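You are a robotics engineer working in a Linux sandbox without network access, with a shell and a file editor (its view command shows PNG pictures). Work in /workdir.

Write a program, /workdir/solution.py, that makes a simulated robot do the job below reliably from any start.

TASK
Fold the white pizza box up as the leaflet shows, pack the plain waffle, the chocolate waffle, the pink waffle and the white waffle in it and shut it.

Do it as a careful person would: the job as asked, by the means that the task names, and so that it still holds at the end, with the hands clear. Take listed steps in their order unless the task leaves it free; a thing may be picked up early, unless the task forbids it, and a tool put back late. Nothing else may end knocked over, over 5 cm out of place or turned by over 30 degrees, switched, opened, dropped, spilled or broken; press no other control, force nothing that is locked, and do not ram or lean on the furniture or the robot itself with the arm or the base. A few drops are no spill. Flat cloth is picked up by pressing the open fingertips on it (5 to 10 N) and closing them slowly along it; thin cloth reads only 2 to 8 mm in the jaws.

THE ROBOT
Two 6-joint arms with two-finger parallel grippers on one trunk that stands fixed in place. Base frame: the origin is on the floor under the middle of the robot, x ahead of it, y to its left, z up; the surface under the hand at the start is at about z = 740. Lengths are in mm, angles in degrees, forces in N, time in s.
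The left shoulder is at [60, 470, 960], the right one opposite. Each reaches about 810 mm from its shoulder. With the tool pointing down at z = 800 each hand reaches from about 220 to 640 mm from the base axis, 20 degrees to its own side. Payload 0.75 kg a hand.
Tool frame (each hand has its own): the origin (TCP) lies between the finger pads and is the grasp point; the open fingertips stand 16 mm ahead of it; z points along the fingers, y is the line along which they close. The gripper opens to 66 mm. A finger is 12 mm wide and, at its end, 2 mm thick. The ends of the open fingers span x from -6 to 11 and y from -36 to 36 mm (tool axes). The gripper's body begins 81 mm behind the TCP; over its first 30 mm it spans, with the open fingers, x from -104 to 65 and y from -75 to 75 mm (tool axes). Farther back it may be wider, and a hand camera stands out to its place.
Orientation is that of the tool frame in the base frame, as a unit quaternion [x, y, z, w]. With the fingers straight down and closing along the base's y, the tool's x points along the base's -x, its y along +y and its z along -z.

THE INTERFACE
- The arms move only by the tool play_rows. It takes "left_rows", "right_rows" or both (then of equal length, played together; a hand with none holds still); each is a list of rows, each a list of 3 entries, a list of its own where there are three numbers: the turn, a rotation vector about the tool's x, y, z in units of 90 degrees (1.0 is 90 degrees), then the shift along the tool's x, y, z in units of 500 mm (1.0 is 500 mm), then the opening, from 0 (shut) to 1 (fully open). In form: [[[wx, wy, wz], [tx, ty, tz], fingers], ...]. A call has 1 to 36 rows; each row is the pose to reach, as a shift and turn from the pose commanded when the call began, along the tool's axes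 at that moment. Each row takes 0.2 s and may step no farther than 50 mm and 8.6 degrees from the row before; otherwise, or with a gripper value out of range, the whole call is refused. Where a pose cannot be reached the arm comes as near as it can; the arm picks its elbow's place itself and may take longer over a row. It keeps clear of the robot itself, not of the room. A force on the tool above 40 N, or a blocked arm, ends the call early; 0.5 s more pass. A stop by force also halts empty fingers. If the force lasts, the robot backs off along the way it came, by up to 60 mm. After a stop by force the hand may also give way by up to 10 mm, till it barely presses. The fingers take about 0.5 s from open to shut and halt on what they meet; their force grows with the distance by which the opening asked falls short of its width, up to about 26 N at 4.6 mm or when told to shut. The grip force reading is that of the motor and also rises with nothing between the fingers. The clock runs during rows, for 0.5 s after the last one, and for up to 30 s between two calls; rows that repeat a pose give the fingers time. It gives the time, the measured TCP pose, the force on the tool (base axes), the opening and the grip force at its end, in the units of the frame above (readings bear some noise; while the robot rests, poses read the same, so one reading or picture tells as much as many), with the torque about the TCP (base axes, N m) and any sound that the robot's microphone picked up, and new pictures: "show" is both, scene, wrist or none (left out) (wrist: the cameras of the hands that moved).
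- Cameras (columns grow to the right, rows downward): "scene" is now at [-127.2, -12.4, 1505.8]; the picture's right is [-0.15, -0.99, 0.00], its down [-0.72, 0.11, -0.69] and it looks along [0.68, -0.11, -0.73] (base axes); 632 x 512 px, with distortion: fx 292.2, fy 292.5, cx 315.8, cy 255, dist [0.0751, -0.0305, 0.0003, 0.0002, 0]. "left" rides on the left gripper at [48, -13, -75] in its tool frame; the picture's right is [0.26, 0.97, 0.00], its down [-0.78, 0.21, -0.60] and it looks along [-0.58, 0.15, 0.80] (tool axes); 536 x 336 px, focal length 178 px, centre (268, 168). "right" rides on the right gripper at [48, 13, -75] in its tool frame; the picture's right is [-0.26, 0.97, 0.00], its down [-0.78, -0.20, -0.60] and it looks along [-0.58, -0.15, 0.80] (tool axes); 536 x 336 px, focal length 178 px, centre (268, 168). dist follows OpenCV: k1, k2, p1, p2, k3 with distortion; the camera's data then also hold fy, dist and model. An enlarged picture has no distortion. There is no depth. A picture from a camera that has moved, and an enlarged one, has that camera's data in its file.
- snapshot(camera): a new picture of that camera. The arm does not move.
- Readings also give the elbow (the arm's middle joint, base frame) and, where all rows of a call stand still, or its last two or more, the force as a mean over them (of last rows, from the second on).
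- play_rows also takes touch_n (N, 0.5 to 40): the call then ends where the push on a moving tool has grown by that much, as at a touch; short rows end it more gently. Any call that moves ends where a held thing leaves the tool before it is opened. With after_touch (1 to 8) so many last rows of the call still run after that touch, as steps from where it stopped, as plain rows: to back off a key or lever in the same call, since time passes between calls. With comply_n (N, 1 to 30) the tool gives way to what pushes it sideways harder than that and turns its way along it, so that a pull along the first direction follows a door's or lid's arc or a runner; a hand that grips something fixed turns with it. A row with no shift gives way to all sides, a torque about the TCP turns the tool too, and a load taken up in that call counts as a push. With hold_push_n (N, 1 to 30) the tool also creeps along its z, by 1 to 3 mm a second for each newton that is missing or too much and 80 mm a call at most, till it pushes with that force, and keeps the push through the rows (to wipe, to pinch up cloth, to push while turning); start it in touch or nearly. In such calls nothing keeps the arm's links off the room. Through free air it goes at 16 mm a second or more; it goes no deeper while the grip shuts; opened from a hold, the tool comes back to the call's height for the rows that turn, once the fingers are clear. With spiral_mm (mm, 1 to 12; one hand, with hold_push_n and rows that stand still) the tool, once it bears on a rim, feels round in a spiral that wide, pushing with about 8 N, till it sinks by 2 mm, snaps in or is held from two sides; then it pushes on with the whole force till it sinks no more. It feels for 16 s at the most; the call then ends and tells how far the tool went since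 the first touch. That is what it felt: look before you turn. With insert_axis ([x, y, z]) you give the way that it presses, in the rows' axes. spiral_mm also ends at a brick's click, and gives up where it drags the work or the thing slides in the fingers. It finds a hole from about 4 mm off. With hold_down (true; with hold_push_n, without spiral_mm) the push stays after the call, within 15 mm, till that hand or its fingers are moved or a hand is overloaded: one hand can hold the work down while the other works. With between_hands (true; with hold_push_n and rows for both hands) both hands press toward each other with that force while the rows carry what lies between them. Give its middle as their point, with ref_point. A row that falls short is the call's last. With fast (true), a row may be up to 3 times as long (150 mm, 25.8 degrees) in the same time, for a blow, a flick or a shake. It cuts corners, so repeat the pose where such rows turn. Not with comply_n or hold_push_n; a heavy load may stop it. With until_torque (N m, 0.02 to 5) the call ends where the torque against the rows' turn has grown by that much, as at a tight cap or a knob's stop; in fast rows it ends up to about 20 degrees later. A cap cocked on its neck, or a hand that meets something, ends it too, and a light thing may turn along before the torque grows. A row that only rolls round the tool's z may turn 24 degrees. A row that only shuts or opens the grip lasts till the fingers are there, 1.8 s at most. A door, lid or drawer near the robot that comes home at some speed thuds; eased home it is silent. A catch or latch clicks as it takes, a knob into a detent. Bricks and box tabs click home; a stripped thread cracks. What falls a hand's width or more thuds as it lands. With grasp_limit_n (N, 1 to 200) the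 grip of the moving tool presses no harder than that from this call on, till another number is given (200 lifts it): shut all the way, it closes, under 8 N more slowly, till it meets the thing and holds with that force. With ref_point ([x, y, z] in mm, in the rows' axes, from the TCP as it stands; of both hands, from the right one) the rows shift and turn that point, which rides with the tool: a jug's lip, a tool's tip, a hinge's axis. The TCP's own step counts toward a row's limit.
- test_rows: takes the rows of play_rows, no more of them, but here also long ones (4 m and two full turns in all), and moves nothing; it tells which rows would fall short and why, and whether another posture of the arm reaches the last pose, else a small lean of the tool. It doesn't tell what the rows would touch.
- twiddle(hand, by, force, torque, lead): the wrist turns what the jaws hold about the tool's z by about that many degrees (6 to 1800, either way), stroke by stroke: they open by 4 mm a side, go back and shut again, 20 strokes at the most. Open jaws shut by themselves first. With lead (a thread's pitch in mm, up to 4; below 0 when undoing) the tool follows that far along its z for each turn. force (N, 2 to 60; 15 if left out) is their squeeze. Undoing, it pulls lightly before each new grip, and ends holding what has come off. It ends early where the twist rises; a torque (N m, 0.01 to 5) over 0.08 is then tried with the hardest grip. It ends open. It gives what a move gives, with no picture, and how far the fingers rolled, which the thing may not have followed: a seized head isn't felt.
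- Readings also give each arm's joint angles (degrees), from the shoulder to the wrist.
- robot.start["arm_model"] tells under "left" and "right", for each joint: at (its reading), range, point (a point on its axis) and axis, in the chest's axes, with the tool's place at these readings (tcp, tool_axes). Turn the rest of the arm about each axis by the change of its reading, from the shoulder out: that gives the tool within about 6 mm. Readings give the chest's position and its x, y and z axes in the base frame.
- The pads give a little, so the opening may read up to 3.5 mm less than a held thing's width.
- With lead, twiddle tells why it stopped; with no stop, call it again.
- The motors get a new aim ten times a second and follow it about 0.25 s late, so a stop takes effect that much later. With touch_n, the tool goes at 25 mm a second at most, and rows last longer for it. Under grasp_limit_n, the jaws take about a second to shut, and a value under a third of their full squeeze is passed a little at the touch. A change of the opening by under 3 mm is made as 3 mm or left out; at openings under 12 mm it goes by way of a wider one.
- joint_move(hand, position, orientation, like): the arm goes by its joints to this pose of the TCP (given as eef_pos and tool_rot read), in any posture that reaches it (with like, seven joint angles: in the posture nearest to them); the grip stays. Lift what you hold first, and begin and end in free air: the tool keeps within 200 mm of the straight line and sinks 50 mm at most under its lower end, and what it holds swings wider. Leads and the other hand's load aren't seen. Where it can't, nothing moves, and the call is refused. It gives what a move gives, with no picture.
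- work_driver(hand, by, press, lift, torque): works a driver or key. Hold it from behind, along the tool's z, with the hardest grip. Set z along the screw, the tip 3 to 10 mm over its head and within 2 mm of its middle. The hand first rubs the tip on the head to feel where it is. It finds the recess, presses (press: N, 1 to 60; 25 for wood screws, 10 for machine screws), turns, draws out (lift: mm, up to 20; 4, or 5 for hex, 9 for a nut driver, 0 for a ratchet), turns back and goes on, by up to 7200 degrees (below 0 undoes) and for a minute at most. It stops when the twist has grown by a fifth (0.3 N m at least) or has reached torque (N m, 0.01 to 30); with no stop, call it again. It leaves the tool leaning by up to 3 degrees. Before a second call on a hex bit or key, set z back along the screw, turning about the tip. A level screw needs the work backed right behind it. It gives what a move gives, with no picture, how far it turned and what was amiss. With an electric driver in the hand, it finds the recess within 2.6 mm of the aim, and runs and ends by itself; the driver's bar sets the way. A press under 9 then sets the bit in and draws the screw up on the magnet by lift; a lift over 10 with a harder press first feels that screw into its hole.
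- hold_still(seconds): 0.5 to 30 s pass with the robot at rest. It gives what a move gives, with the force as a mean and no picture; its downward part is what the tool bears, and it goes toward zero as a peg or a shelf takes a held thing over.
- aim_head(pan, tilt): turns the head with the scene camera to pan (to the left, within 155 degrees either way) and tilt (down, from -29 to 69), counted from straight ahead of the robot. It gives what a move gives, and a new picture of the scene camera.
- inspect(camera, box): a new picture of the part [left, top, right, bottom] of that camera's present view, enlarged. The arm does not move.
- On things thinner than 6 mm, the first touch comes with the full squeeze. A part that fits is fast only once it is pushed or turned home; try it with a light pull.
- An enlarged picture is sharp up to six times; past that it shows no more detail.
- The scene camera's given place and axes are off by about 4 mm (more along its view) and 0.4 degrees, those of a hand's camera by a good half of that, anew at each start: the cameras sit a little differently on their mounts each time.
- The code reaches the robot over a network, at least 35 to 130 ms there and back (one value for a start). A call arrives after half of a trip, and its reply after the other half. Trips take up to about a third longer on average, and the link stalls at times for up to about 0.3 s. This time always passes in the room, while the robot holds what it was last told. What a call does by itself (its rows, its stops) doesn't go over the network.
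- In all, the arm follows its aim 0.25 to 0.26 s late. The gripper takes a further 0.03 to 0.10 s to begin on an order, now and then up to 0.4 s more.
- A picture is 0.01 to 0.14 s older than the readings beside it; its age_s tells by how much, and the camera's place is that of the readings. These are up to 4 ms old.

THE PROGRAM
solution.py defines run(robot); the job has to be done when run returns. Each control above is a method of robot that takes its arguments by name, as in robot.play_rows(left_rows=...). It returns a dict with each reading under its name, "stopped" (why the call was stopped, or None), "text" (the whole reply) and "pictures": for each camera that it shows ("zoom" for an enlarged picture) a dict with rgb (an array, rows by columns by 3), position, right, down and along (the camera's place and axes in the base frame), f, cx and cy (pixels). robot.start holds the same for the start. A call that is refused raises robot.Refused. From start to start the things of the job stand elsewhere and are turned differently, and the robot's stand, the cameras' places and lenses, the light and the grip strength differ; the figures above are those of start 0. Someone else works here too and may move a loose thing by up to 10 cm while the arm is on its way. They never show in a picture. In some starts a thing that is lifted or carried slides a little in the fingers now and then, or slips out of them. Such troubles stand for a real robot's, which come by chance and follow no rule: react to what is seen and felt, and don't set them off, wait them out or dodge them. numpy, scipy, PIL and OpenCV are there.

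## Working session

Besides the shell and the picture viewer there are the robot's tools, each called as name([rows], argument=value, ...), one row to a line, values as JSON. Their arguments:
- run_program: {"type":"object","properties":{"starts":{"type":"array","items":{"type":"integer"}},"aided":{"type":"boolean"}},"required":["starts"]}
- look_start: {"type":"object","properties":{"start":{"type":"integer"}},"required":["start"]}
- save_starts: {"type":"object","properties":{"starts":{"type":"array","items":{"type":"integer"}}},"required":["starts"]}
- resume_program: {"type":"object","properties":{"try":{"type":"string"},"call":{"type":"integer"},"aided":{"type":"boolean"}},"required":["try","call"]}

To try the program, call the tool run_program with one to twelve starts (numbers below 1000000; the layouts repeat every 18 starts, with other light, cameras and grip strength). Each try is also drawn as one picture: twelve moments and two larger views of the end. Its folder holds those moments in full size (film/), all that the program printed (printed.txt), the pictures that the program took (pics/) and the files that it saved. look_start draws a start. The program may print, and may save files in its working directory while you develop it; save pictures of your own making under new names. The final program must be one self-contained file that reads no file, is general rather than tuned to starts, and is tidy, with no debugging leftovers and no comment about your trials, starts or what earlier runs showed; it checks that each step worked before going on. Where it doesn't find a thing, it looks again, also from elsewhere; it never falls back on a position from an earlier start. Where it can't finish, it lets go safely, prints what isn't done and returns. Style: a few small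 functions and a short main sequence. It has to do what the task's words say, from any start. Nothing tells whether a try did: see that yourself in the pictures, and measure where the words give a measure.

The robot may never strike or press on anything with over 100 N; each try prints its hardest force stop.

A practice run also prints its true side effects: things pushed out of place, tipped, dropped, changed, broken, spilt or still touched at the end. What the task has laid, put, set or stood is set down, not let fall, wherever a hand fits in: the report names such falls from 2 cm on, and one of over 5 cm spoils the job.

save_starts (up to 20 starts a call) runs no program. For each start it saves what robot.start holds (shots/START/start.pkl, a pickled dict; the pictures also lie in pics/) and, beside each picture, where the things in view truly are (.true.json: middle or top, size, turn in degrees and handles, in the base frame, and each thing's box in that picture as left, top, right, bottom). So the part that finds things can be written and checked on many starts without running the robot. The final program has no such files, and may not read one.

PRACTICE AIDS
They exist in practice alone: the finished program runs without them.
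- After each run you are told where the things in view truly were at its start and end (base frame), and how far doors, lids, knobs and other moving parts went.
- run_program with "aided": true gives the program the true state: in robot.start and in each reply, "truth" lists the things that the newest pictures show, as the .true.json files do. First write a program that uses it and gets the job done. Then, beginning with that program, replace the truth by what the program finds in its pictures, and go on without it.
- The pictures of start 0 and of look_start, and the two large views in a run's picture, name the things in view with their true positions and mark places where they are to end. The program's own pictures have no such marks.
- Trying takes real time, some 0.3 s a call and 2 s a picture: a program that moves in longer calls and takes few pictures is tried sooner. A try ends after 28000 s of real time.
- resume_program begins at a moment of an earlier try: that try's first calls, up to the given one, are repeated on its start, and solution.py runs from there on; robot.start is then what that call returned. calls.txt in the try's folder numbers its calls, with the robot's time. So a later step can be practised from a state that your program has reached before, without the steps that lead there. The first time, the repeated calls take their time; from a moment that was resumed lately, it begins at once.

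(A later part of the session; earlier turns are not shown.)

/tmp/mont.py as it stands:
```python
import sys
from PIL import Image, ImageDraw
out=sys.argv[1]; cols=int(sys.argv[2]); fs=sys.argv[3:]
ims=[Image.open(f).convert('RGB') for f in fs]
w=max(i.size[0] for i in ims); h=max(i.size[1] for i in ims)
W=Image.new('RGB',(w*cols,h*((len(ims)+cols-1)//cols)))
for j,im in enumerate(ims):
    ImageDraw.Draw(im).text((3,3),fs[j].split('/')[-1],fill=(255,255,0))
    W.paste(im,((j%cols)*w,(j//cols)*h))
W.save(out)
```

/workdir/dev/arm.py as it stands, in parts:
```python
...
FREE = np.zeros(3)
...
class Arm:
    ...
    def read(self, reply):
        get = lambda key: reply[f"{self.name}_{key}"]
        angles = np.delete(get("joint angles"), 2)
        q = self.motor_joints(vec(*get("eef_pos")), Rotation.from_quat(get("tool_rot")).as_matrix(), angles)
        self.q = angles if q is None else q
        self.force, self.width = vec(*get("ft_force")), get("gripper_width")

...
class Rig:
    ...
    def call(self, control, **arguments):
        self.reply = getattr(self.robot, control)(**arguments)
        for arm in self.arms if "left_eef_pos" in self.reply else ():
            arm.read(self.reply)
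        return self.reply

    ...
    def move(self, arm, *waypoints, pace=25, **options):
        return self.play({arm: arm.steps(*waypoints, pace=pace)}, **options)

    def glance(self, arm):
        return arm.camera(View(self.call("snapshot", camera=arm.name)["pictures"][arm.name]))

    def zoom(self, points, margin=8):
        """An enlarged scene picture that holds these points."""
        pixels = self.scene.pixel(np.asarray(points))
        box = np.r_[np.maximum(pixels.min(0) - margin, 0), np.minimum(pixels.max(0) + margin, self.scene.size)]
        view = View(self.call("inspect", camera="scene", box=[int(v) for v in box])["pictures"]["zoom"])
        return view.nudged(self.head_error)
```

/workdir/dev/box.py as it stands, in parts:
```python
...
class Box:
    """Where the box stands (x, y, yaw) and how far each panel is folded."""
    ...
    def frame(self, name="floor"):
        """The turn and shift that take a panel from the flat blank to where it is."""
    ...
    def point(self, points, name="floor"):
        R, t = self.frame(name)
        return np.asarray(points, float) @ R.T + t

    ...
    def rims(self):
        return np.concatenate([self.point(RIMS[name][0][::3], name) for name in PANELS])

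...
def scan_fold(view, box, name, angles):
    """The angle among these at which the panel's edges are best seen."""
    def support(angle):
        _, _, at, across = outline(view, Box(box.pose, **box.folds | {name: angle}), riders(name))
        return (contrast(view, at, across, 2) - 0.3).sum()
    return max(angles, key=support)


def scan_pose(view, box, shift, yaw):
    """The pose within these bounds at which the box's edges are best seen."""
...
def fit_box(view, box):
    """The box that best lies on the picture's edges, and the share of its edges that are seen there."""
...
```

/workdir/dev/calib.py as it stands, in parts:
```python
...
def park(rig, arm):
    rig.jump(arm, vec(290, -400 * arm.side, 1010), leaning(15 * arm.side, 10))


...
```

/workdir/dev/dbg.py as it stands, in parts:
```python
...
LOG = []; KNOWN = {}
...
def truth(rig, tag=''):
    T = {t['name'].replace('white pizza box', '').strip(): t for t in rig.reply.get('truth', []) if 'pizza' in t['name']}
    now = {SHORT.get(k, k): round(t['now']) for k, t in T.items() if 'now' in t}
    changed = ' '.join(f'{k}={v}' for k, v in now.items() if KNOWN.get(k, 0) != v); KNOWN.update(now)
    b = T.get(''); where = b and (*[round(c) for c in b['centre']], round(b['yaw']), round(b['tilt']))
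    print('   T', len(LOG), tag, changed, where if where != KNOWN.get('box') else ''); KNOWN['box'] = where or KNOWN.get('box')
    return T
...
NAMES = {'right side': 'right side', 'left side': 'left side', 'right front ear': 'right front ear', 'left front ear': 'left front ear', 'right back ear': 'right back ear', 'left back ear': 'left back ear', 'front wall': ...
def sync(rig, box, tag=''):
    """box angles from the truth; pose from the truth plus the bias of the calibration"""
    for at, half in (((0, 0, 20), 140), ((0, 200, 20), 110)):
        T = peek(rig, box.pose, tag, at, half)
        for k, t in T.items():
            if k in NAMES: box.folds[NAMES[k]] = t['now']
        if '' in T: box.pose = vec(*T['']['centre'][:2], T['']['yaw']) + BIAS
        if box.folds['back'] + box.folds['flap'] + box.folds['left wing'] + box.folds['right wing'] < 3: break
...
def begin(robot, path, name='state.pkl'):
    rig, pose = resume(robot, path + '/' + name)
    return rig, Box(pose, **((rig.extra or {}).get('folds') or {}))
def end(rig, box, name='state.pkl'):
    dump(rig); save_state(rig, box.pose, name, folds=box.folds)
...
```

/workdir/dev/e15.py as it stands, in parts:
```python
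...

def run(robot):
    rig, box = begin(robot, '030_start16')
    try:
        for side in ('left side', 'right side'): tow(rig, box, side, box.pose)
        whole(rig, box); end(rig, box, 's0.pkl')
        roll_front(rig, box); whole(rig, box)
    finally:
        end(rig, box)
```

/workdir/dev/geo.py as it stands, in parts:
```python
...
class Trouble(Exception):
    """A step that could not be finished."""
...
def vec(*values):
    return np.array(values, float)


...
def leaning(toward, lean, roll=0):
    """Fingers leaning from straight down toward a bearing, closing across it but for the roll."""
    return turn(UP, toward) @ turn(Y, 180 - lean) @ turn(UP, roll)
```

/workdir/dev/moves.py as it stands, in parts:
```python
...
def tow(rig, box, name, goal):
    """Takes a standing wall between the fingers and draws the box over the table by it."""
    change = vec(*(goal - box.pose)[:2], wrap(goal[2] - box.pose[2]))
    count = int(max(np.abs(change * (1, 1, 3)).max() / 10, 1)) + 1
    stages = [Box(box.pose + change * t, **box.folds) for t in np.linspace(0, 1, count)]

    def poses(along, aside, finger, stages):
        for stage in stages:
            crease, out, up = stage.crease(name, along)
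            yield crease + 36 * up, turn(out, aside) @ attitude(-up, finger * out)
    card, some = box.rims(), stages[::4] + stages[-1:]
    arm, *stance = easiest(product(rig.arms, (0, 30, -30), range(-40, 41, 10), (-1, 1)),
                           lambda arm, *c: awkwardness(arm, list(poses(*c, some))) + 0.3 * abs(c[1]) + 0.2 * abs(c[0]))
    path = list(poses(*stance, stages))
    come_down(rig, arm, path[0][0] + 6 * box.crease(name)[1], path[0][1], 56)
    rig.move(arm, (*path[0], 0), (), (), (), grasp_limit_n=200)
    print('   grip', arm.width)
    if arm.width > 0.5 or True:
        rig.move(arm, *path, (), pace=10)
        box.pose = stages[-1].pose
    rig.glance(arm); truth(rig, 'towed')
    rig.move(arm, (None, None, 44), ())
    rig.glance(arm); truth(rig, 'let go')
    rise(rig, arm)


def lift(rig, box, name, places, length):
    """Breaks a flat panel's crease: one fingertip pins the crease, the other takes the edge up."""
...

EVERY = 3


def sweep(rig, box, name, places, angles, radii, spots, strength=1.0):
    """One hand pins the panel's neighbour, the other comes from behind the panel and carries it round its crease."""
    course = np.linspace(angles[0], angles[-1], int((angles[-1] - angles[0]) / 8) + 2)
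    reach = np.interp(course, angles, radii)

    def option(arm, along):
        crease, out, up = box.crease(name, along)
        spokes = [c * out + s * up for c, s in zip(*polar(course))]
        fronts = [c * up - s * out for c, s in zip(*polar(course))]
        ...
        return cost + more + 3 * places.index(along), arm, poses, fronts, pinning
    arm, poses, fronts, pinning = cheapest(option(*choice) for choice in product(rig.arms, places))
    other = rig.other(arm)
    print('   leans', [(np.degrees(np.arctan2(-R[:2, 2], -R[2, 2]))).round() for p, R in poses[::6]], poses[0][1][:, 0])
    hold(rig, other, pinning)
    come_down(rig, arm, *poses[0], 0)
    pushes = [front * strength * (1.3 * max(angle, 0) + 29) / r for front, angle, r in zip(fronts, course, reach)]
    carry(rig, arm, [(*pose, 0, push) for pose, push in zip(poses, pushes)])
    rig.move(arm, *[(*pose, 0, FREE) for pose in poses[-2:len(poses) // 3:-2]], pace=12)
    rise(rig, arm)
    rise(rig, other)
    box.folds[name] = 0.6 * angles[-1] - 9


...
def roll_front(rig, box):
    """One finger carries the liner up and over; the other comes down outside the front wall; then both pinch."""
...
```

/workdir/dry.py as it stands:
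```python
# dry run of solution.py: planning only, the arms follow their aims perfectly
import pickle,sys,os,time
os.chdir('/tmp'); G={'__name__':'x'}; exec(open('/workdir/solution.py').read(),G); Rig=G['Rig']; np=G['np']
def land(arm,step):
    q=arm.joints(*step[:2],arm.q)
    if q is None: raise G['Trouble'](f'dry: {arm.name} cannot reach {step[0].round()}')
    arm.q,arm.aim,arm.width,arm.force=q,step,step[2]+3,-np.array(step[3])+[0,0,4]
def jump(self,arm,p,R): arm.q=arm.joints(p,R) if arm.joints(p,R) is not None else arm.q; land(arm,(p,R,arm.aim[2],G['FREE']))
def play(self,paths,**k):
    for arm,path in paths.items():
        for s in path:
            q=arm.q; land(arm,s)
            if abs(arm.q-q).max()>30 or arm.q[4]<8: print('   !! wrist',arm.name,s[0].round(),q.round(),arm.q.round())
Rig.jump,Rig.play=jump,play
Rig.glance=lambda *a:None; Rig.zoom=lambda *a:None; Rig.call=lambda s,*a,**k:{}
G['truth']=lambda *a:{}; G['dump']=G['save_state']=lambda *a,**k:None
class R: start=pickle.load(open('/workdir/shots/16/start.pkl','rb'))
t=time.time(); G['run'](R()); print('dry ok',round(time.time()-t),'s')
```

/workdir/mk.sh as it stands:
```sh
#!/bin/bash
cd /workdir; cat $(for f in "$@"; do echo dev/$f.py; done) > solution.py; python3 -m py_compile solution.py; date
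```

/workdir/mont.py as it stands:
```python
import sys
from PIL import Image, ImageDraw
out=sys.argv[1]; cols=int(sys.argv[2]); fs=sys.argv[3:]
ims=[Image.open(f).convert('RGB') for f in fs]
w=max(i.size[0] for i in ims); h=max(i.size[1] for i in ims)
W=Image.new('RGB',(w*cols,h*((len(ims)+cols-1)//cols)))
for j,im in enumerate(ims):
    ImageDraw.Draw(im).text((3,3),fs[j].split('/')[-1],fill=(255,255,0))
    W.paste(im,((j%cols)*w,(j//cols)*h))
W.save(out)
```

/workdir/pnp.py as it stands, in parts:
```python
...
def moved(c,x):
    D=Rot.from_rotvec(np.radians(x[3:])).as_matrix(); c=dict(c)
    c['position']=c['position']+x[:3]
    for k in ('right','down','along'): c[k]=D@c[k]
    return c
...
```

resume_program(try="030_start16", call=301, aided=true)

```text
start 16: the program crashed; ended at 474 s after 50 calls; force stops 1, the hardest at 40 N; side effects: waffle box is still touched; waffle box inner is still touched; picture: runs/032_start16/film.png
truly, at the start (base frame, mm): white pizza box middle [408.0, 100.0, 741.0], turned 178.0 degrees; plain waffle middle [346.0, -306.0, 760.0], turned -92.0 degrees; white pizza box inside top [408.0, 98.0, 743.0], turned 178.0 degrees; chocolate waffle middle [430.0, -314.0, 760.0], turned -99.0 degrees; pink waffle middle [513.0, -322.0, 760.0], turned -93.0 degrees; white waffle middle [597.0, -330.0, 760.0], turned -97.0 degrees; power valve middle [350.0, -453.0, 792.0], turned -90.0 degrees; power valve middle [415.0, -453.0, 792.0], turned -90.0 degrees; power valve middle [480.0, -453.0, 792.0], turned -90.0 degrees; waffle board middle [472.0, -318.0, 745.0], turned -95.0 degrees; rectifier valve middle [415.0, -518.0, 792.0], turned -90.0 degrees; small valve middle [260.0, -445.0, 778.0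], turned -90.0 degrees; white pizza box back wall middle [404.0, -4.0, 741.0], turned to -0.0 degrees (shut 90.0, open 0.0); white pizza box right back ear middle [273.0, 2.0, 741.0], turned to 0.0 degrees (shut 90.0, open 0.0); white pizza box right side middle [277.0, 105.0, 741.0], turned to 0.0 degrees (shut 90.0, open 0.0); small valve middle [350.0, -518.0, 778.0], turned -90.0 degrees
truly, at the end (base frame, mm): white pizza box middle [423.0, 118.0, 741.0], turned 178.0 degrees; plain waffle middle [346.0, -306.0, 760.0], turned -92.0 degrees; white pizza box inside top [423.0, 116.0, 743.0], turned 178.0 degrees; chocolate waffle middle [430.0, -314.0, 760.0], turned -99.0 degrees; white waffle middle [597.0, -330.0, 760.0], turned -97.0 degrees; white pizza box wall top middle [425.0, 191.0, 795.0], turned to 18.1 degrees (shut 90.0, open 0.0); white pizza box inner wall middle [424.0, 165.0, 802.0], turned to 57.2 degrees (shut 90.0, open 0.0); white pizza box front wall middle [425.0, 194.0, 767.0], turned to 95.1 degrees (shut 90.0, open 0.0); white pizza box back wall middle [419.0, 13.0, 742.0], turned to 0.0 degrees (shut 90.0, open 0.0); white pizza box left back ear middle [506.0, 37.0, 773.0], turned to 86.4 degrees (shut 90.0, open 0.0); white pizza box right back ear middle [335.0, 45.0, 773.0], turned to 91.1 degrees (shut 90.0, open 0.0); white pizza box left front ear middle [512.0, 180.0, 773.0], turned to 111.7 degrees (shut 90.0, open 0.0); white pizza box right front ear middle [339.0, 186.0, 773.0], turned to 110.1 degrees (shut 90.0, open 0.0); white pizza box left side middle [536.0, 114.0, 766.0], turned to 74.8 degrees (shut 90.0, open 0.0); white pizza box right side middle [310.0, 121.0, 766.0], turned to 75.4 degrees (shut 90.0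, open 0.0); white pizza box lid middle [416.0, -86.0, 742.0], turned to -0.0 degrees (shut 90.0, open 0.0)
truly, parts that move: white pizza box back wall turns from 90 (shut) to 0 (open) degrees: -0 at the start, -0 to 0.1 on the way, 0 at the end; white pizza box right back ear turns from 90 (shut) to 0 (open) degrees: 0 at the start, 0 to 91.1 on the way, 91.1 at the end; white pizza box right side turns from 90 (shut) to 0 (open) degrees: 0 at the start, 0 to 90.3 on the way, 75.4 at the end; white pizza box left side turns from 90 (shut) to 0 (open) degrees: 67.5 at the start, 67.5 to 90.2 on the way, 74.8 at the end; white pizza box left front ear turns from 90 (shut) to 0 (open) degrees: 88.8 at the start, 88.8 to 111.7 on the way, 111.7 at the end; white pizza box left back ear turns from 90 (shut) to 0 (open) degrees: 86.5 at the start, 86.4 to 86.5 on the way, 86.4 at the end; white pizza box front wall turns from 90 (shut) to 0 (open) degrees: -0.2 at the start, -0.2 to 95.1 on the way, 95.1 at the end; white pizza box wall top turns from 90 (shut) to 0 (open) degrees: 0.1 at the start, 0.1 to 18.1 on the way, 18.1 at the end
   easiest 9 ['.', 0, -30, -1]
   grip 1.7
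   T 6 towed Ls=90 LFe=89 LBe=86 iw=19 RFe=89 RBe=91 (425, 121, 742, 179, 0)
   T 8 let go Ls=76 
   easiest 0 ['.', 0, 0, -1]
   grip 1.7
   T 15 towed Rs=90 (422, 119, 742, 178, 0)
   T 17 let go Rs=73 
   T 21   
STATE s0.pkl at call 323
   easiest 0 ['.', 0, -1]
   pin cost 12.620393072679574
   T 32 3 lag [ 1. -1.  2.] w 0/0 F [ 5. -0. -5.] top=1 fw=2 (422, 118, 741, 178, 0)
   T 34 6 lag [-1. -2.  1.] w 0/0 F [ 2.  1. -6.] iw=27 top=5 fw=9 
   T 36 9 lag [-1. -1. -0.] w 0/0 F [ 1.  1. -5.] iw=34 top=9 fw=22 
   T 38 12 lag [-2. -1. -2.] w 0/0 F [0. 3. 1.] iw=37 top=10 fw=39 
   T 40 15 lag [-2.  1. -3.] w 0/0 F [-1.  3.  0.] iw=36 fw=58 
   T 42 18 lag [ 1.  3. -0.] w 13/13 F [-4.  4.  5.] iw=34 top=9 fw=79 
   T 44 21 lag [ 1.  2. -1.] w 47/47 F [-4.  4.  7.] iw=35 fw=91 LFe=93 RFe=94 
   T 46 24 lag [ 1.  2. -0.] w 51/49 F [-6.  2.  9.] top=14 iw=50 fw=94 LFe=109 RFe=105 Rs=74 
   T 48 27 lag [ 0. -1. -7.] w 48/46 F [-13.  10.  22.] top=16 iw=56 fw=95 LFe=111 RFe=108 Ls=75 
   STOP 49 stopped in row 3 (left hand): the force on the tool passed its limit at 40 N (the readings are from after the stop); the commanded pose is now the measured one
   T 50  top=18 iw=57 LFe=112 RFe=110 Rs=75 (423, 118, 741, 178, 0)
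STATE state.pkl at call 351
Traceback (most recent call last):
  File "solution.py", line 1020, in run
    roll_front(rig, box); whole(rig, box)
    ~~~~~~~~~~^^^^^^^^^^
  File "solution.py", line 917, in roll_front
    carry(rig, arm, path, 8)
    ~~~~~^^^^^^^^^^^^^^^^^^^
  File "solution.py", line 850, in carry
    raise Trouble("the card jams")
<run_path>.Trouble: the card jams
```

```bash
cd /workdir && python3 - <<'E'
from lib import *
def rel(st,pts):
    b=Box((0,0,0),**st)
    for p in pts:
        w=b.point(p,'right front ear'); o=[]
        for n in ('front','ledge','liner'):
            R,t=b.frame(n); o.append((R.T@(w-t)).round(1))
        print(p,'world',(w-[0,0,740]).round(1),'in front/ledge/liner',*o)
for f,l,i,e,s in ((95.1,18.1,57.2,110.1,75.4),(95.1,18.1,57.2,111.7,74.8),(100,17,56,129,72),(99,15,53,121,70),(94,14,50,109,75),(94,14,50,105,74),(91,9,35,93,75),(107,27,44,152,67)):
    print(f,l,i,e,s); rel({'front':f,'ledge':l,'liner':i,'right front ear':e,'right side':s},[(155,-115.4,0),(155,-115.4,3),(145,-135.4,0),(155,-75.7,0),(155,-90,0)])
E
```

```text
95.1 18.1 57.2 110.1 75.4
(155, -115.4, 0) world [ 82.1 -63.5  58. ] in front/ledge/liner [  82.1 -136.6   12. ] [  82.1 -139.5    9.1] [  82.1 -144.     2.2]
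(155, -115.4, 3) world [ 83.1 -60.6  57.7] in front/ledge/liner [  83.1 -136.6   14.8] [  83.1 -140.4   11.8] [  83.1 -146.8    3. ]
(145, -135.4, 0) world [ 61.5 -56.6  53. ] in front/ledge/liner [  61.5 -132.3   19.2] [  61.5 -137.7   17.3] [  61.5 -150.     8.3]
(155, -75.7, 0) world [118.2 -77.1  48.6] in front/ledge/liner [ 118.2 -126.    -0.8] [ 118.2 -125.5    0.2] [ 118.2 -129.     9.2]
(155, -90, 0) world [105.2 -72.2  51.9] in front/ledge/liner [ 105.2 -129.9    3.8] [ 105.2 -130.5    3.4] [ 105.2 -134.4    6.7]
95.1 18.1 57.2 111.7 74.8
(155, -115.4, 0) world [ 83.1 -62.4  58.1] in front/ledge/liner [  83.1 -136.9   13. ] [  83.1 -140.    10. ] [  83.1 -145.1    2.3]
(155, -115.4, 3) world [ 84.2 -59.6  57.8] in front/ledge/liner [  84.2 -136.8   15.8] [  84.2 -140.9   12.6] [  84.2 -147.8    3. ]
(145, -135.4, 0) world [ 62.5 -55.   53.3] in front/ledge/liner [  62.5 -132.8   20.8] [  62.5 -138.6   18.7] [  62.5 -151.6    8.2]
(155, -75.7, 0) world [118.7 -77.1  48.4] in front/ledge/liner [ 118.7 -125.9   -0.8] [ 118.7 -125.4    0.3] [ 118.7 -129.     9.4]
(155, -90, 0) world [105.9 -71.8  51.9] in front/ledge/liner [ 105.9 -129.9    4.2] [ 105.9 -130.7    3.8] [ 105.9 -134.8    6.8]
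100 17 56 129 72
(155, -115.4, 0) world [ 91.2 -51.9  57.5] in front/ledge/liner [  91.2 -138.8   18.5] [  91.2 -143.3   14.9] [  91.2 -151.     2.5]
(155, -115.4, 3) world [ 93.  -49.6  56.9] in front/ledge/liner [  93.  -138.6   20.9] [  93.  -143.9   17.2] [  93.  -153.2    3.3]
(145, -135.4, 0) world [ 73.4 -39.3  52.7] in front/ledge/liner [  73.4 -136.4   31.7] [  73.4 -144.9   28.2] [  73.4 -162.9    8.7]
(155, -75.7, 0) world [120.6 -76.9  47.9] in front/ledge/liner [ 120.6 -125.1   -4.5] [ 120.6 -123.5   -3.1] [ 120.6 -125.     8.9]
(155, -90, 0) world [110.  -67.9  51.4] in front/ledge/liner [ 110.  -130.     3.8] [ 110.  -130.7    3.4] [ 110.  -134.4    6.6]
99 15 53 121 70
(155, -115.4, 0) world [ 90.4 -56.5  59. ] in front/ledge/liner [  90.4 -139.3   14.7] [  90.4 -142.3   11.6] [  90.4 -147.7    2.1]
(155, -115.4, 3) world [ 91.8 -54.   58.4] in front/ledge/liner [  91.8 -139.2   17.3] [  91.8 -142.9   14.1] [  91.8 -150.1    3.2]
(145, -135.4, 0) world [ 70.9 -46.2  55.4] in front/ledge/liner [  70.9 -137.4   25.4] [  70.9 -143.3   22.4] [  70.9 -156.9    7.9]
(155, -75.7, 0) world [122.4 -77.   47.3] in front/ledge/liner [ 122.4 -124.6   -3.7] [ 122.4 -123.4   -2.4] [ 122.4 -125.1    8.8]
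(155, -90, 0) world [110.8 -69.6  51.5] in front/ledge/liner [ 110.8 -129.9    2.9] [ 110.8 -130.2    2.7] [ 110.8 -133.3    6.4]
94 14 50 109 75
(155, -115.4, 0) world [ 82.3 -64.2  58.2] in front/ledge/liner [  82.3 -136.6   12.3] [  82.3 -139.    10.2] [  82.3 -144.4    4.4]
(155, -115.4, 3) world [ 83.3 -61.4  57.9] in front/ledge/liner [  83.3 -136.5   15.2] [  83.3 -139.6   12.9] [  83.3 -146.9    5.7]
(145, -135.4, 0) world [ 61.5 -57.7  53.4] in front/ledge/liner [  61.5 -132.3   19.1] [  61.5 -136.5   17.8] [  61.5 -148.6   11.3]
(155, -75.7, 0) world [118.6 -77.1  48.5] in front/ledge/liner [ 118.6 -126.     0.1] [ 118.6 -125.7    0.9] [ 118.6 -128.7    8.6]
(155, -90, 0) world [105.5 -72.5  52. ] in front/ledge/liner [ 105.5 -129.8    4.5] [ 105.5 -130.5    4.2] [ 105.5 -134.4    7.1]
94 14 50 105 74
(155, -115.4, 0) world [ 82.6 -66.9  58.8] in front/ledge/liner [  82.6 -137.     9.6] [  82.6 -138.7    7.4] [  82.6 -142.1    2.8]
(155, -115.4, 3) world [ 83.4 -64.   58.6] in front/ledge/liner [  83.4 -137.    12.5] [  83.4 -139.4   10.2] [  83.4 -144.7    4.1]
(145, -135.4, 0) world [ 61.3 -61.7  54.5] in front/ledge/liner [  61.3 -133.1   15.1] [  61.3 -136.2   13.7] [  61.3 -145.3    8.8]
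(155, -75.7, 0) world [119.5 -77.1  48.2] in front/ledge/liner [ 119.5 -125.7    0.1] [ 119.5 -125.5    0.9] [ 119.5 -128.6    8.8]
(155, -90, 0) world [106.2 -73.4  52. ] in front/ledge/liner [ 106.2 -129.8    3.5] [ 106.2 -130.3    3.3] [ 106.2 -133.5    6.6]
91 9 35 93 75
(155, -115.4, 0) world [ 80.7 -75.1  58.6] in front/ledge/liner [  80.7 -136.2    4.4] [  80.7 -136.6    3.2] [  80.7 -137.3    2.3]
(155, -115.4, 3) world [ 80.8 -72.1  58.6] in front/ledge/liner [  80.8 -136.2    7.4] [  80.8 -137.     6.2] [  80.8 -139.4    4.5]
(145, -135.4, 0) world [ 58.8 -74.1  54.1] in front/ledge/liner [  58.8 -131.7    5.5] [  58.8 -132.3    5. ] [  58.8 -134.9    6.2]
(155, -75.7, 0) world [119.  -77.2  48.4] in front/ledge/liner [ 119.  -125.9    2.5] [ 119.  -126.1    3. ] [ 119.  -128.6    8.1]
(155, -90, 0) world [105.2 -76.4  52.1] in front/ledge/liner [ 105.2 -129.6    3.2] [ 105.2 -129.9    3.1] [ 105.2 -131.8    6. ]
107 27 44 152 67
(155, -115.4, 0) world [107.1 -41.4  53.9] in front/ledge/liner [ 107.1 -140.2   22.2] [ 107.1 -148.3   14.9] [ 107.1 -154.     2.2]
(155, -115.4, 3) world [109.5 -39.9  52.9] in front/ledge/liner [ 109.5 -139.6   23.8] [ 109.5 -148.6   16.6] [ 109.5 -155.4    3.3]
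(145, -135.4, 0) world [ 94.5 -23.7  48.4] in front/ledge/liner [  94.5 -140.    40.7] [  94.5 -156.6   31.4] [  94.5 -171.5    8.3]
(155, -75.7, 0) world [124.2 -76.4  46.7] in front/ledge/liner [ 124.2 -122.9   -9.2] [ 124.2 -118.7   -5.3] [ 124.2 -118.7    8.2]
(155, -90, 0) world [118.1 -63.8  49.3] in front/ledge/liner [ 118.1 -129.1    2.1] [ 118.1 -129.4    2. ] [ 118.1 -131.4    6.1]
```

```bash
cd /workdir
python3 - <<'E'
s=open('dev/moves.py').read()
s=s.replace("def sweep(rig, box, name, places, angles, radii, spots, strength=1.0):","def sweep(rig, box, name, places, angles, radii, spots, strength=1.0, test=None):")
s=s.replace("    rig.move(arm, *[(*pose, 0, FREE) for pose in poses[-2","    if test: test(arm, poses, pushes)\n    rig.move(arm, *[(*pose, 0, FREE) for pose in poses[-2")
open('dev/moves.py','w').write(s)
open('dev/e16.py','w').write('''

def run(robot):
    rig, box = begin(robot, '027_start16', 's0.pkl')
    box.folds.update({'left side': 76, 'right side': 73})
    def test(arm, poses, pushes):
        top = arm.aim
        def cycle(wait, tag):
            for k in range(wait // 30): rig.call('hold_still', seconds=30)
            rig.glance(arm); truth(rig, f'top {tag} F {arm.force}')
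            rig.move(arm, *[(*pose, 0, FREE) for pose in poses[-2::-1]], pace=12)
            rig.glance(arm); truth(rig, f'rest after {tag}')
            rig.move(arm, *[(*pose, 0, push) for pose, push in zip(poses, pushes)], top, (), pace=12)
        for wait in (0, 0, 0, 30, 0, 60, 0):
            cycle(wait, wait)
    try:
        park(rig, rig.left); park(rig, rig.right); sync(rig, box)
        sweep(rig, box, 'left side', [45, -45], (55, 90, 140), (43, 42, 38), [(0, 30), (30, 30), (0, 65), (0, -30), (0, -65)], test=test)
    finally:
        end(rig, box)
''')
E
./mk.sh geo cam blank arm calib box plan moves dbg e16 && python3 dry.py
```

```text
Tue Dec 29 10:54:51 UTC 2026
   costs [24, 19, 56, 999]
   leans [array([11., 33.]), array([11., 15.])] [-0.  -0.8  0.5]
dry ok 2 s
```

resume_program(try="027_start16", call=152, aided=true)

```text
start 16: the program ran to its end; ended at 391 s after 55 calls; force stops 0; side effects: none; picture: runs/033_start16/film.png
truly, at the start (base frame, mm): white pizza box middle [408.0, 100.0, 741.0], turned 178.0 degrees; plain waffle middle [346.0, -306.0, 760.0], turned -92.0 degrees; white pizza box inside top [408.0, 98.0, 743.0], turned 178.0 degrees; chocolate waffle middle [430.0, -314.0, 760.0], turned -99.0 degrees; pink waffle middle [513.0, -322.0, 760.0], turned -93.0 degrees; white waffle middle [597.0, -330.0, 760.0], turned -97.0 degrees; power valve middle [350.0, -453.0, 792.0], turned -90.0 degrees; power valve middle [415.0, -453.0, 792.0], turned -90.0 degrees; power valve middle [480.0, -453.0, 792.0], turned -90.0 degrees; waffle board middle [472.0, -318.0, 745.0], turned -95.0 degrees; rectifier valve middle [415.0, -518.0, 792.0], turned -90.0 degrees; small valve middle [260.0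, -445.0, 778.0], turned -90.0 degrees; white pizza box back wall middle [404.0, -4.0, 741.0], turned to -0.0 degrees (shut 90.0, open 0.0); white pizza box right back ear middle [273.0, 2.0, 741.0], turned to 0.0 degrees (shut 90.0, open 0.0); white pizza box right side middle [277.0, 105.0, 741.0], turned to 0.0 degrees (shut 90.0, open 0.0); small valve middle [350.0, -518.0, 778.0], turned -90.0 degrees
truly, at the end (base frame, mm): white pizza box middle [379.0, 116.0, 742.0], turned 179.0 degrees; plain waffle middle [346.0, -306.0, 760.0], turned -92.0 degrees; white pizza box inside top [379.0, 115.0, 743.0], turned 179.0 degrees; chocolate waffle middle [430.0, -314.0, 760.0], turned -99.0 degrees; white waffle middle [597.0, -330.0, 760.0], turned -97.0 degrees; white pizza box left front ear middle [492.0, 220.0, 766.0], turned to -1.4 degrees (shut 90.0, open 0.0); white pizza box back wall middle [378.0, 12.0, 742.0], turned to -0.0 degrees (shut 90.0, open 0.0); white pizza box left side middle [490.0, 115.0, 766.0], turned to 78.8 degrees (shut 90.0, open 0.0); white pizza box right side middle [265.0, 118.0, 766.0], turned to 72.8 degrees (shut 90.0, open 0.0); white pizza box right back ear middle [264.0, 14.0, 765.0], turned to -0.2 degrees (shut 90.0, open 0.0); white pizza box left back ear middle [490.0, 12.0, 766.0], turned to -1.4 degrees (shut 90.0, open 0.0); white pizza box front wall middle [380.0, 221.0, 741.0], turned to 0.0 degrees (shut 90.0, open 0.0); white pizza box wall top middle [381.0, 249.0, 742.0], turned to 0.0 degrees (shut 90.0, open 0.0); white pizza box right front ear middle [266.0, 223.0, 765.0], turned to -0.3 degrees (shut 90.0, open 0.0); white pizza box lid middle [377.0, -87.0, 742.0], turned to 0.0 degrees (shut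 90.0, open 0.0); white pizza box inner wall middle [381.0, 277.0, 742.0], turned to -0.0 degrees (shut 90.0, open 0.0)
truly, parts that move: white pizza box back wall turns from 90 (shut) to 0 (open) degrees: -0 at the start, -0 to -0 on the way, -0 at the end; white pizza box right back ear turns from 90 (shut) to 0 (open) degrees: 0 at the start, -0.2 to 0 on the way, -0.2 at the end; white pizza box right side turns from 90 (shut) to 0 (open) degrees: 0 at the start, 0 to 73 on the way, 72.8 at the end; white pizza box left side turns from 90 (shut) to 0 (open) degrees: 75.6 at the start, 75.6 to 137.7 on the way, 78.8 at the end; white pizza box left back ear turns from 90 (shut) to 0 (open) degrees: -0.5 at the start, -6.3 to -0.5 on the way, -1.4 at the end; white pizza box front wall turns from 90 (shut) to 0 (open) degrees: -0 at the start, -0 to -0 on the way, 0 at the end; white pizza box right front ear turns from 90 (shut) to 0 (open) degrees: -0.3 at the start, -0.3 to -0.3 on the way, -0.3 at the end; white pizza box wall top turns from 90 (shut) to 0 (open) degrees: 0 at the start, 0 to 0 on the way, 0 at the end
   T 3   (381, 119, 742, 180, 0)
   costs [24, 19, 56, 999]
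   leans [array([11., 33.]), array([11., 15.])] [-0.  -0.8  0.5]
   T 13 3 lag [3. 2. 1.] w 0/0 F [10. -4. -4.] Ls=86 Rs=73 (380, 118, 741, 179, 0)
   T 15 6 lag [ 1. -0.  1.] w 0/0 F [-2.  2. -1.] Ls=102 
   T 17 9 lag [ 0. -1.  2.] w 0/0 F [-7.  4.  3.] Ls=124 
   T 19 12 lag [-2. -1. -1.] w 0/0 F [-5.  5.  5.] Ls=135 LFe=-2 LBe=-2 
   T 21 15 lag [-0. -1.  1.] w 0/0 F [1. 2. 5.] Ls=138 LFe=-6 LBe=-6 (380, 118, 741, 180, 0)
   T 22 top 0 F [1.1 1.5 5.1]  
   T 24 rest after 0 LFe=-1 Ls=79 LBe=-1 
   T 26 top 0 F [-0.9  2.2  0.7] Ls=135 LFe=-2 LBe=-2 (380, 117, 741, 180, 0)
   T 28 rest after 0 LFe=-1 Ls=79 LBe=-1 
   T 30 top 0 F [1.  0.7 0.9] Ls=134 LFe=-2 LBe=-2 
   T 32 rest after 0 LFe=-1 Ls=79 LBe=-1 (380, 117, 741, 179, 0)
   T 35 top 30 F [-0.2  1.8  3. ] Ls=132 (379, 117, 741, 179, 0)
   T 37 rest after 30 Ls=79 
   T 39 top 0 F [-4.3  3.5  0.9] Ls=134 
   T 41 rest after 0 Ls=79 
   T 45 top 60 F [0.9 0.5 1.6] Ls=134 (379, 116, 741, 179, 0)
   T 47 rest after 60 Ls=79 
   T 49 top 0 F [-1.4  2.8  0.6] Ls=134 
   T 51 rest after 0 Ls=79 
STATE state.pkl at call 207
```

```bash
cd /workdir
python3 - <<'E'
s=open('dev/moves.py').read()
s=s.replace("strength=1.0, test=None):","strength=1.0, dwell=0):")
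s=s.replace("    if test: test(arm, poses, pushes)\n","    if dwell:\n        rig.call(\"hold_still\", seconds=dwell); rig.glance(arm); truth(rig, f'dwell F {arm.force}')\n")
s=s.replace("EVERY = 3","EVERY = 9")
s=s.replace("    rig.glance(arm); truth(rig, 'towed')\n","").replace("    rig.glance(arm); truth(rig, 'let go')\n","")
open('dev/moves.py','w').write(s)
s=open('dev/calib.py').read()
s=s.replace('''    rig.jump(arm, vec(290, -400 * arm.side, 1010), leaning(15 * arm.side, 10))
''','''    place = vec(290, -400 * arm.side, 1010)
    if np.linalg.norm(arm.aim[0] - place) > 1:
        rig.jump(arm, place, leaning(15 * arm.side, 10))
''')
open('dev/calib.py','w').write(s)
open('dev/look.py','w').write('''

def look(rig, box, **unsure):
    """Brings the box up to date from a picture; `unsure` gives the angles to try for panels that have just moved."""
    for arm in rig.arms:
        park(rig, arm)
    for shift, yaw in ((16, 6), (112, 30)):
        view = rig.zoom(box.rims(), 12 + shift / 2)
        seen = Box(scan_pose(view, box, shift, yaw), **box.folds)
        for name, angles in unsure.items():
            seen.folds[name] = scan_fold(view, seen, name, angles)
        seen, share = fit_box(view, seen)
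        compare(rig, seen, share)
        if share > 0.6:
            box.pose, box.folds = seen.pose, seen.folds
            return
    raise Trouble("the box cannot be made out")
''')
s=open('dev/dbg.py').read()
s+='''
def folded(folds): return ' '.join(f"{''.join(w[0] for w in k.split()) if ' ' in k else k}={v:.0f}" for k,v in folds.items() if abs(v)>1.5)
def compare(rig, box, share):
    T = {t['name'].replace('white pizza box', '').strip(): t for t in rig.reply.get('truth', []) if 'pizza' in t['name']}
    off = {NAMES[k]: box.folds[NAMES[k]] - t['now'] for k, t in T.items() if k in NAMES}
    print(f'   LOOK {len(LOG) + getattr(rig, "calls_before", 0)} {share:.2f}', box.pose, folded(box.folds), '| off', (box.pose - (*T['']['centre'][:2], T['']['yaw'] % 360)) if '' in T else '', folded(off))
'''
open('dev/dbg.py','w').write(s)
open('dev/e17.py','w').write('''

def side_up(rig, box, side, s, dwell):
    name = side + 'side'
    lift(rig, box, name, [0, 30, -30], 50.5); look(rig, box, **{name: range(0, 40, 4)})
    sweep(rig, box, name, [45, -45], (5, 48, 90, 150), (53, 46, 43, 38), [(0, 30), (-s * 30, 30), (0, 65), (0, -30), (0, -65)], dwell=dwell)
    look(rig, box, **{name: range(20, 100, 4)})


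def ears_in(rig, box, side, s):
    for ear, e in (('front ear', -1), ('back ear', 1)):
        sweep(rig, box, side + ear, [0], (-38, 90, 155), (49, 45, 44), [(0, -30 * e), (-s * 40, -30 * e), (0, -60 * e), (-s * 40, -60 * e)], 0.4)
        box.folds[side + 'side'] = 72
        look(rig, box, **{side + ear: range(0, 110, 5)})


def run(robot):
    rig, box = begin(robot, '009_start16')
    try:
        look(rig, box)
        side_up(rig, box, 'right ', 1, 0.5)
        tow(rig, box, 'right side', vec(385, 120, 180)); look(rig, box)
        side_up(rig, box, 'left ', -1, 10); end(rig, box, 's0.pkl')
        ears_in(rig, box, 'left ', -1)
        tow(rig, box, 'left side', vec(435, 120, 180)); look(rig, box)
        ears_in(rig, box, 'right ', 1)
        tow(rig, box, 'right side', vec(420, 120, 180)); look(rig, box)
        lift(rig, box, 'liner', [0], 48); look(rig, box); end(rig, box, 's1.pkl')
        global EVERY; EVERY = 3
        roll_front(rig, box); look(rig, box)
    finally:
        end(rig, box)
''')
s=open('dry.py').read()
s=s.replace("G['truth']=","G['look']=lambda *a,**k:None; G['truth']=")
open('dry.py','w').write(s)
E
./mk.sh geo cam blank arm calib box look plan moves dbg e17 && python3 dry.py
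```

```text
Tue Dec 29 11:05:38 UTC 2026
   easiest 0 ['.', 0, 0, -1]
   lift right side w 45.5 True
   costs [34, 42, 51, 36]
   leans [array([11.,  0.]), array([-11.,   0.]), array([-11.,   0.]), array([-11.,   0.])] [ 0.  1. -0.]
   easiest 0 ['.', 0, 0, -1]
   grip 3.0
   easiest 20 ['.', -30, 0, 1]
   lift left side w 45.5 True
   costs [34, 22, 999, 999]
   leans [array([11., 44.]), array([11., 33.]), array([11., 15.]), array([11.,  2.])] [ 0.   0.7 -0.7]
   costs [30, 999]
   leans [array([11., 11.]), array([ 3., 28.]), array([ 0., 24.]), array([-1., 11.]), array([-10.,  11.])] [-0.  -1.   0.2]
   costs [199, 57]
   leans [array([-11., -33.]), array([ -3., -33.]), array([ -5., -33.]), array([-11., -35.]), array([-11., -43.])] [0.  0.8 0.5]
   easiest 10 ['.', 0, -30, -1]
   grip 3.0
   costs [41, 999]
   leans [array([-11.,   0.]), array([-3., 26.]), array([ 0., 24.]), array([ 1., 10.]), array([10.,  1.])] [-1.   0.  -0.2]
   costs [251, 25]
   leans [array([-11., -11.]), array([ -3., -28.]), array([ -5., -24.]), array([-10., -12.]), array([ -1., -21.])] [-0.  -1.  -0.2]
   easiest 0 ['.', 0, 0, -1]
   grip 3.0
   easiest 0 ['.', 0, 0, 1]
   lift liner w 43.0 True
   easiest 0 ['.', 0, -1]
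   pin cost 12.555958991835551
dry ok 10 s
```

resume_program(try="009_start16", call=42, aided=true)

```text
start 16: the program ran to its end; ended at 524 s after 312 calls; force stops 4, the hardest at 40 N; side effects: none; picture: runs/034_start16/film.png
truly, at the start (base frame, mm): white pizza box middle [408.0, 100.0, 741.0], turned 178.0 degrees; plain waffle middle [346.0, -306.0, 760.0], turned -92.0 degrees; white pizza box inside top [408.0, 98.0, 743.0], turned 178.0 degrees; chocolate waffle middle [430.0, -314.0, 760.0], turned -99.0 degrees; pink waffle middle [513.0, -322.0, 760.0], turned -93.0 degrees; white waffle middle [597.0, -330.0, 760.0], turned -97.0 degrees; power valve middle [350.0, -453.0, 792.0], turned -90.0 degrees; power valve middle [415.0, -453.0, 792.0], turned -90.0 degrees; power valve middle [480.0, -453.0, 792.0], turned -90.0 degrees; waffle board middle [472.0, -318.0, 745.0], turned -95.0 degrees; rectifier valve middle [415.0, -518.0, 792.0], turned -90.0 degrees; small valve middle [260.0, -445.0, 778.0], turned -90.0 degrees; white pizza box back wall middle [404.0, -4.0, 741.0], turned to -0.0 degrees (shut 90.0, open 0.0); white pizza box right back ear middle [273.0, 2.0, 741.0], turned to 0.0 degrees (shut 90.0, open 0.0); white pizza box right side middle [277.0, 105.0, 741.0], turned to 0.0 degrees (shut 90.0, open 0.0); small valve middle [350.0, -518.0, 778.0], turned -90.0 degrees
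truly, at the end (base frame, mm): white pizza box middle [414.0, 119.0, 742.0], turned -180.0 degrees; plain waffle middle [346.0, -306.0, 760.0], turned -92.0 degrees; white pizza box inside top [414.0, 117.0, 743.0], turned -180.0 degrees; chocolate waffle middle [430.0, -314.0, 760.0], turned -99.0 degrees; pink waffle middle [513.0, -322.0, 760.0], turned -93.0 degrees; white waffle middle [597.0, -330.0, 760.0], turned -97.0 degrees; power valve middle [350.0, -453.0, 792.0], turned -90.0 degrees; small valve middle [260.0, -445.0, 778.0], turned -90.0 degrees; small valve middle [260.0, -495.0, 778.0], turned -90.0 degrees; wheel unit middle [282.0, 436.0, 769.0], turned -90.0 degrees; power valve middle [415.0, -453.0, 792.0], turned -90.0 degrees; ball castor middle [282.0, 368.0, 753.0], turned -90.0 degrees; small valve middle [350.0, -518.0, 778.0], turned -90.0 degrees; wheel unit middle [282.0, 506.0, 769.0], turned -90.0 degrees; small valve middle [260.0, -545.0, 778.0], turned -90.0 degrees; rectifier valve middle [415.0, -518.0, 792.0], turned -90.0 degrees
truly, parts that move: white pizza box back wall turns from 90 (shut) to 0 (open) degrees: -0 at the start, -0 to 0.2 on the way, -0 at the end; white pizza box right back ear turns from 90 (shut) to 0 (open) degrees: 0 at the start, -40.2 to 163.9 on the way, 91 at the end; white pizza box right side turns from 90 (shut) to 0 (open) degrees: 0 at the start, 0 to 149.8 on the way, 85.3 at the end; white pizza box right front ear turns from 90 (shut) to 0 (open) degrees: -0 at the start, -40.3 to 156.6 on the way, 87.1 at the end; white pizza box front wall turns from 90 (shut) to 0 (open) degrees: -0 at the start, -0.1 to 90.6 on the way, 52.1 at the end; white pizza box wall top turns from 90 (shut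) to 0 (open) degrees: -0 at the start, -0.3 to 57.5 on the way, 27.4 at the end; white pizza box right lid wing turns from 90 (shut) to 0 (open) degrees: 0 at the start, 0 to 0.1 on the way, 0.1 at the end; white pizza box inner wall turns from 90 (shut) to 0 (open) degrees: -0 at the start, -0 to 126.8 on the way, 72.5 at the end
180, 0)
   LOOK 258 0.83 [433.2 118.3 179.5] rs=74 rfe=88 ls=89 lfe=99 lbe=86 | off [ 6.2  1.3 -0.5] 
   costs [249, 26]
   leans [array([-11., -11.]), array([ -3., -28.]), array([ -5., -24.]), array([-10., -12.]), array([ -1., -21.])] [-1.   0.  -0.2]
   T 226 3 lag [1. 1. 1.] w 0/0 F [ 2.  5. -4.] RBe=-3 RFe=87 Rs=81 (428, 117, 741, 180, 0)
   T 230 12 lag [ 0. -1.  0.] w 0/0 F [-5. -6.  0.] RBe=58 Rs=84 
   T 234 21 lag [ 2. -1. -0.] w 0/0 F [-4. -7.  2.] RBe=138 Rs=82 (428, 117, 741, 179, 0)
   T 238 30 lag [ 2. -0.  1.] w 0/0 F [-2. -5.  0.] RBe=164 Rs=76 (427, 117, 741, 179, 0)
   LOOK 286 0.88 [433.3 118.2 179.5] rs=75 rfe=88 rbe=91 ls=89 lfe=101 lbe=86 | off [6.3 1.2 0.5] 
   easiest 0 ['.', 0, 0, -1]
   grip 1.7
   LOOK 295 0.78 [419.9 120.6 180.2] rs=79 rfe=90 rbe=91 ls=89 lfe=101 lbe=86 | off [5.9 0.6 0.2] 
   easiest 0 ['.', 0, 0, 1]
   lift liner w 42.8 True
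   T 261  iw=43 top=5 LFe=86 Rs=85 (415, 120, 742, -180, 0)
   LOOK 307 0.88 [420.4 120.1 180.4] liner=19 rs=84 rfe=88 rbe=91 ls=89 lfe=100 lbe=85 | off [5.4 1.1 0.4] 
STATE s1.pkl at call 307
   easiest 0 ['.', 0, -1]
   pin cost 12.316628592115451
   T 275 3 lag [ 2. -1.  1.] w 0/0 F [ 5. -1. -5.] iw=19 top=1 fw=2 RBe=91 (414, 119, 741, -180, 0)
   T 277 6 lag [ 0. -2.  2.] w 0/0 F [ 0.  1. -6.] iw=27 top=5 fw=9 (414, 118, 741, -180, 0)
   T 279 9 lag [1. 0. 1.] w 0/0 F [-3.  3. -6.] iw=36 top=10 fw=21 
   T 281 12 lag [-2. -1. -2.] w 0/0 F [-1.  2.  0.] fw=39 
   T 283 15 lag [-2. -0. -3.] w 0/0 F [-2.  4. -0.] fw=57 LFe=87 
   T 285 18 lag [ 0.  2. -2.] w 13/13 F [-4.  5.  5.] iw=33 top=9 fw=78 LFe=89 RFe=88 Ls=88 
   T 287 21 lag [ 1.  4. -1.] w 48/47 F [-4.  3.  7.] iw=36 top=10 fw=90 LFe=90 RFe=90 
   T 289 24 lag [1. 1. 1.] w 51/49 F [-6.  4.  6.] top=16 iw=56 RFe=91 
   T 291 27 lag [ 1. -3.  2.] w 48/46 F [-6.  3.  6.] iw=79 
   T 293 30 lag [-1. -3.  2.] w 42/43 F [-6.  3.  7.] iw=103 
   T 295 33 lag [-0. -2.  2.] w 35/36 F [-5.  2.  5.] top=15 iw=120 fw=89 RFe=90 
   T 297 36 lag [-1.  1. -2.] w 31/30 F [-4.  2.  6.] iw=126 fw=90 Rs=86 
   T 299 39 lag [-1.  3. -6.] w 24/23 F [-6.  4. 10.] iw=127 top=25 
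   T 301 42 lag [-2.  3. -4.] w 16/15 F [ 0.  2. 12.] iw=123 top=45 Rs=87 
   T 303 45 lag [-1.  2. -1.] w 15/15 F [ 2. -2.  8.] top=47 
   T 305 pinch w 8.2 fw=91 iw=122 top=58 Ls=89 Rs=88 
   T 307 open iw=116 fw=89 top=44 
   LOOK 354 0.69 [419.9 119.4 180.3] front=89 ledge=90 liner=94 rs=93 rfe=88 rbe=92 ls=89 lfe=96 lbe=86 | off [5.9 0.4 0.3] 
STATE state.pkl at call 354
```

```bash
cd /workdir && head -60 runs/034_start16/printed.txt | cut -c1-200; ls runs/034_start16/pics | grep png | tail -8 | tr '\n' ' '; python3 mont.py /tmp/a.png 2 $(ls runs/034_start16/pics/*.png | tail -4)
```

```text
   LOOK 43 0.97 [413.9 101.2 177.7]  | off [ 5.9  1.2 -0.3] 
   easiest 0 ['.', 0, 0, -1]
   STOP 7 stopped in row 2 (left hand): the force on the tool passed its limit at 40 N (the readings are from after the stop); the commanded pose is now the measured one
   lift right side w 42.8 False
   T 9   (409, 100, 742, 178, 0)
   STOP 14 stopped in row 2 (left hand): the force on the tool passed its limit at 40 N (the readings are from after the stop); the commanded pose is now the measured one
   lift right side w 42.8 False
   T 16  Rs=1 (410, 101, 742, 178, 0)
   lift right side w 45.6 True
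   T 23  Rs=49 (409, 101, 741, 178, 0)
   LOOK 69 0.96 [416.7 101.2 177.4] rs=20 | off [5.7 1.2 0.4] 
   costs [21, 43, 51, 36]
   leans [array([0., 0.]), array([-11.,   0.]), array([-11.,   0.]), array([-11.,   0.])] [-1.  0.  0.]
   T 37 3 lag [ 3. -1.  1.] w 0/0 F [ 2. -5. -5.] Rs=34 (411, 100, 741, 177, 0)
   T 41 12 lag [-1.  1.  0.] w 0/0 F [-6.  5.  1.] Rs=102 
   T 45 21 lag [-0. -0. -2.] w 0/0 F [-7.  6. 14.] Rs=147 RFe=-28 RBe=-28 (411, 99, 741, 177, 0)
   T 48 dwell F [-4.4  3.6 10.7] Rs=150 RFe=-40 RBe=-40 
   LOOK 96 0.85 [416.8 100.6 177.4] rs=83 | off [5.8 1.6 0.4] 
   easiest 0 ['.', 0, 0, -1]
   grip 1.7
   LOOK 105 0.83 [384.4 120.9 179.9] rs=83 | off [ 6.4  0.9 -0.1] 
   easiest 19 ['.', -30, 0, 1]
   lift left side w 40.5 False
   T 71  Rs=84 (376, 119, 742, -180, 0)
   STOP 76 stopped in row 2 (left hand): the force on the tool passed its limit at 40 N (the readings are from after the stop); the commanded pose is now the measured one
   lift left side w 42.8 False
   T 78  Ls=7 (376, 119, 742, 180, 0)
   STOP 83 stopped in row 2 (left hand): the force on the tool passed its limit at 40 N (the readings are from after the stop); the commanded pose is now the measured one
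   lift left side w 42.2 False
   T 85  Ls=9 (377, 119, 742, 180, 0)
   lift left side w 44.9 True
   T 92  Ls=58 (376, 118, 742, -179, 0)
   LOOK 138 0.83 [383.9 118.5 180.3] rs=83 ls=26 | off [5.9 1.5 0.3] 
   costs [37, 22, 999, 999]
   leans [array([11., 44.]), array([11., 33.]), array([11., 15.]), array([11.,  2.])] [-0.   0.7 -0.7]
   T 106 3 lag [-1. -1. -2.] w 0/0 F [11. -3. -5.] Ls=34 RBe=-17 RFe=-17 (378, 118, 741, -180, 0)
   T 110 12 lag [-2. -4.  1.] w 0/0 F [ 3.  2. -1.] Ls=95 
   T 114 21 lag [-1.  2. -3.] w 0/0 F [ 2.  1. 12.] Ls=143 LFe=-18 LBe=-18 
   T 117 dwell F [ 3.9 -0.4 10.2] Ls=149 LFe=-38 LBe=-38 
   LOOK 165 0.74 [383.9 118.7 180.3] rs=82 ls=89 | off [5.9 0.7 0.3] 
STATE s0.pkl at call 165
   costs [29, 999]
   leans [array([11., 11.]), array([ 3., 28.]), array([ 0., 24.]), array([-1., 11.]), array([-10.,  11.])] [ 0.  -1.   0.2]
   T 133 3 lag [ 0. -1.  0.] w 0/0 F [ 9. -3. -3.] LFe=-7 Ls=89 LBe=-18 (378, 117, 741, -180, 0)
   T 137 12 lag [2. 3. 0.] w 0/0 F [ 0.  1. -4.] LFe=60 Ls=92 (377, 117, 741, -180, 0)
   T 141 21 lag [-1.  1. -1.] w 0/0 F [-5.  4.  2.] LFe=135 Ls=86 
   T 145 30 lag [-1.  1. -0.] w 0/0 F [ 2.  0. -3.] LFe=156 Ls=79 
   LOOK 193 0.72 [383.4 118.  180.2] rs=83 ls=80 lfe=95 | off [6.4 1.  0.2] 
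   costs [197, 56]
   leans [array([-11., -33.]), array([ -3., -33.]), array([ -5., -33.]), array([-11., -35.]), array([-11., -43.])] [-0.   0.8  0.5]
   T 161 3 lag [-1.  0. -1.] w 0/0 F [ 7.  5. -5.] LBe=0 LFe=87 Ls=83 (378, 117, 741, -180, 0)
   T 165 12 lag [-0.  0.  1.] w 0/0 F [ 7.  4. -5.] LBe=55 Ls=89 
   T 169 21 lag [-2. -0. -1.] w 0/0 F [-5. -6.  2.] LBe=130 Ls=82 
   T 173 30 lag [1. 3. 4.] w 0/0 F [ 2.  3. -1.] LBe=155 Ls=80 
   LOOK 221 0.78 [383.3 118.1 180.2] rs=82 ls=81 lfe=98 lbe=86 | off [6.3 1.1 0.2] 
   easiest 10 ['.', 0, -30, -1]
   grip 1.7
   LOOK 230 0.79 [434.3 120.1 179.5] rs=82 ls=90 lfe=100 lbe=86 | off [ 6.3  1.1 -0.5] 
   costs [39, 999]
   leans [array([-11.,   0.]), array([-3., 26.]), array([ 0., 24.]), array([ 1., 10.]), array([10.,  1.])] [-1.   0.  -0.2]
383_left.png 385_left.png 387_left.png 389_left.png 391_left.png 393_left.png 395_left.png 400_zoom.png 
```

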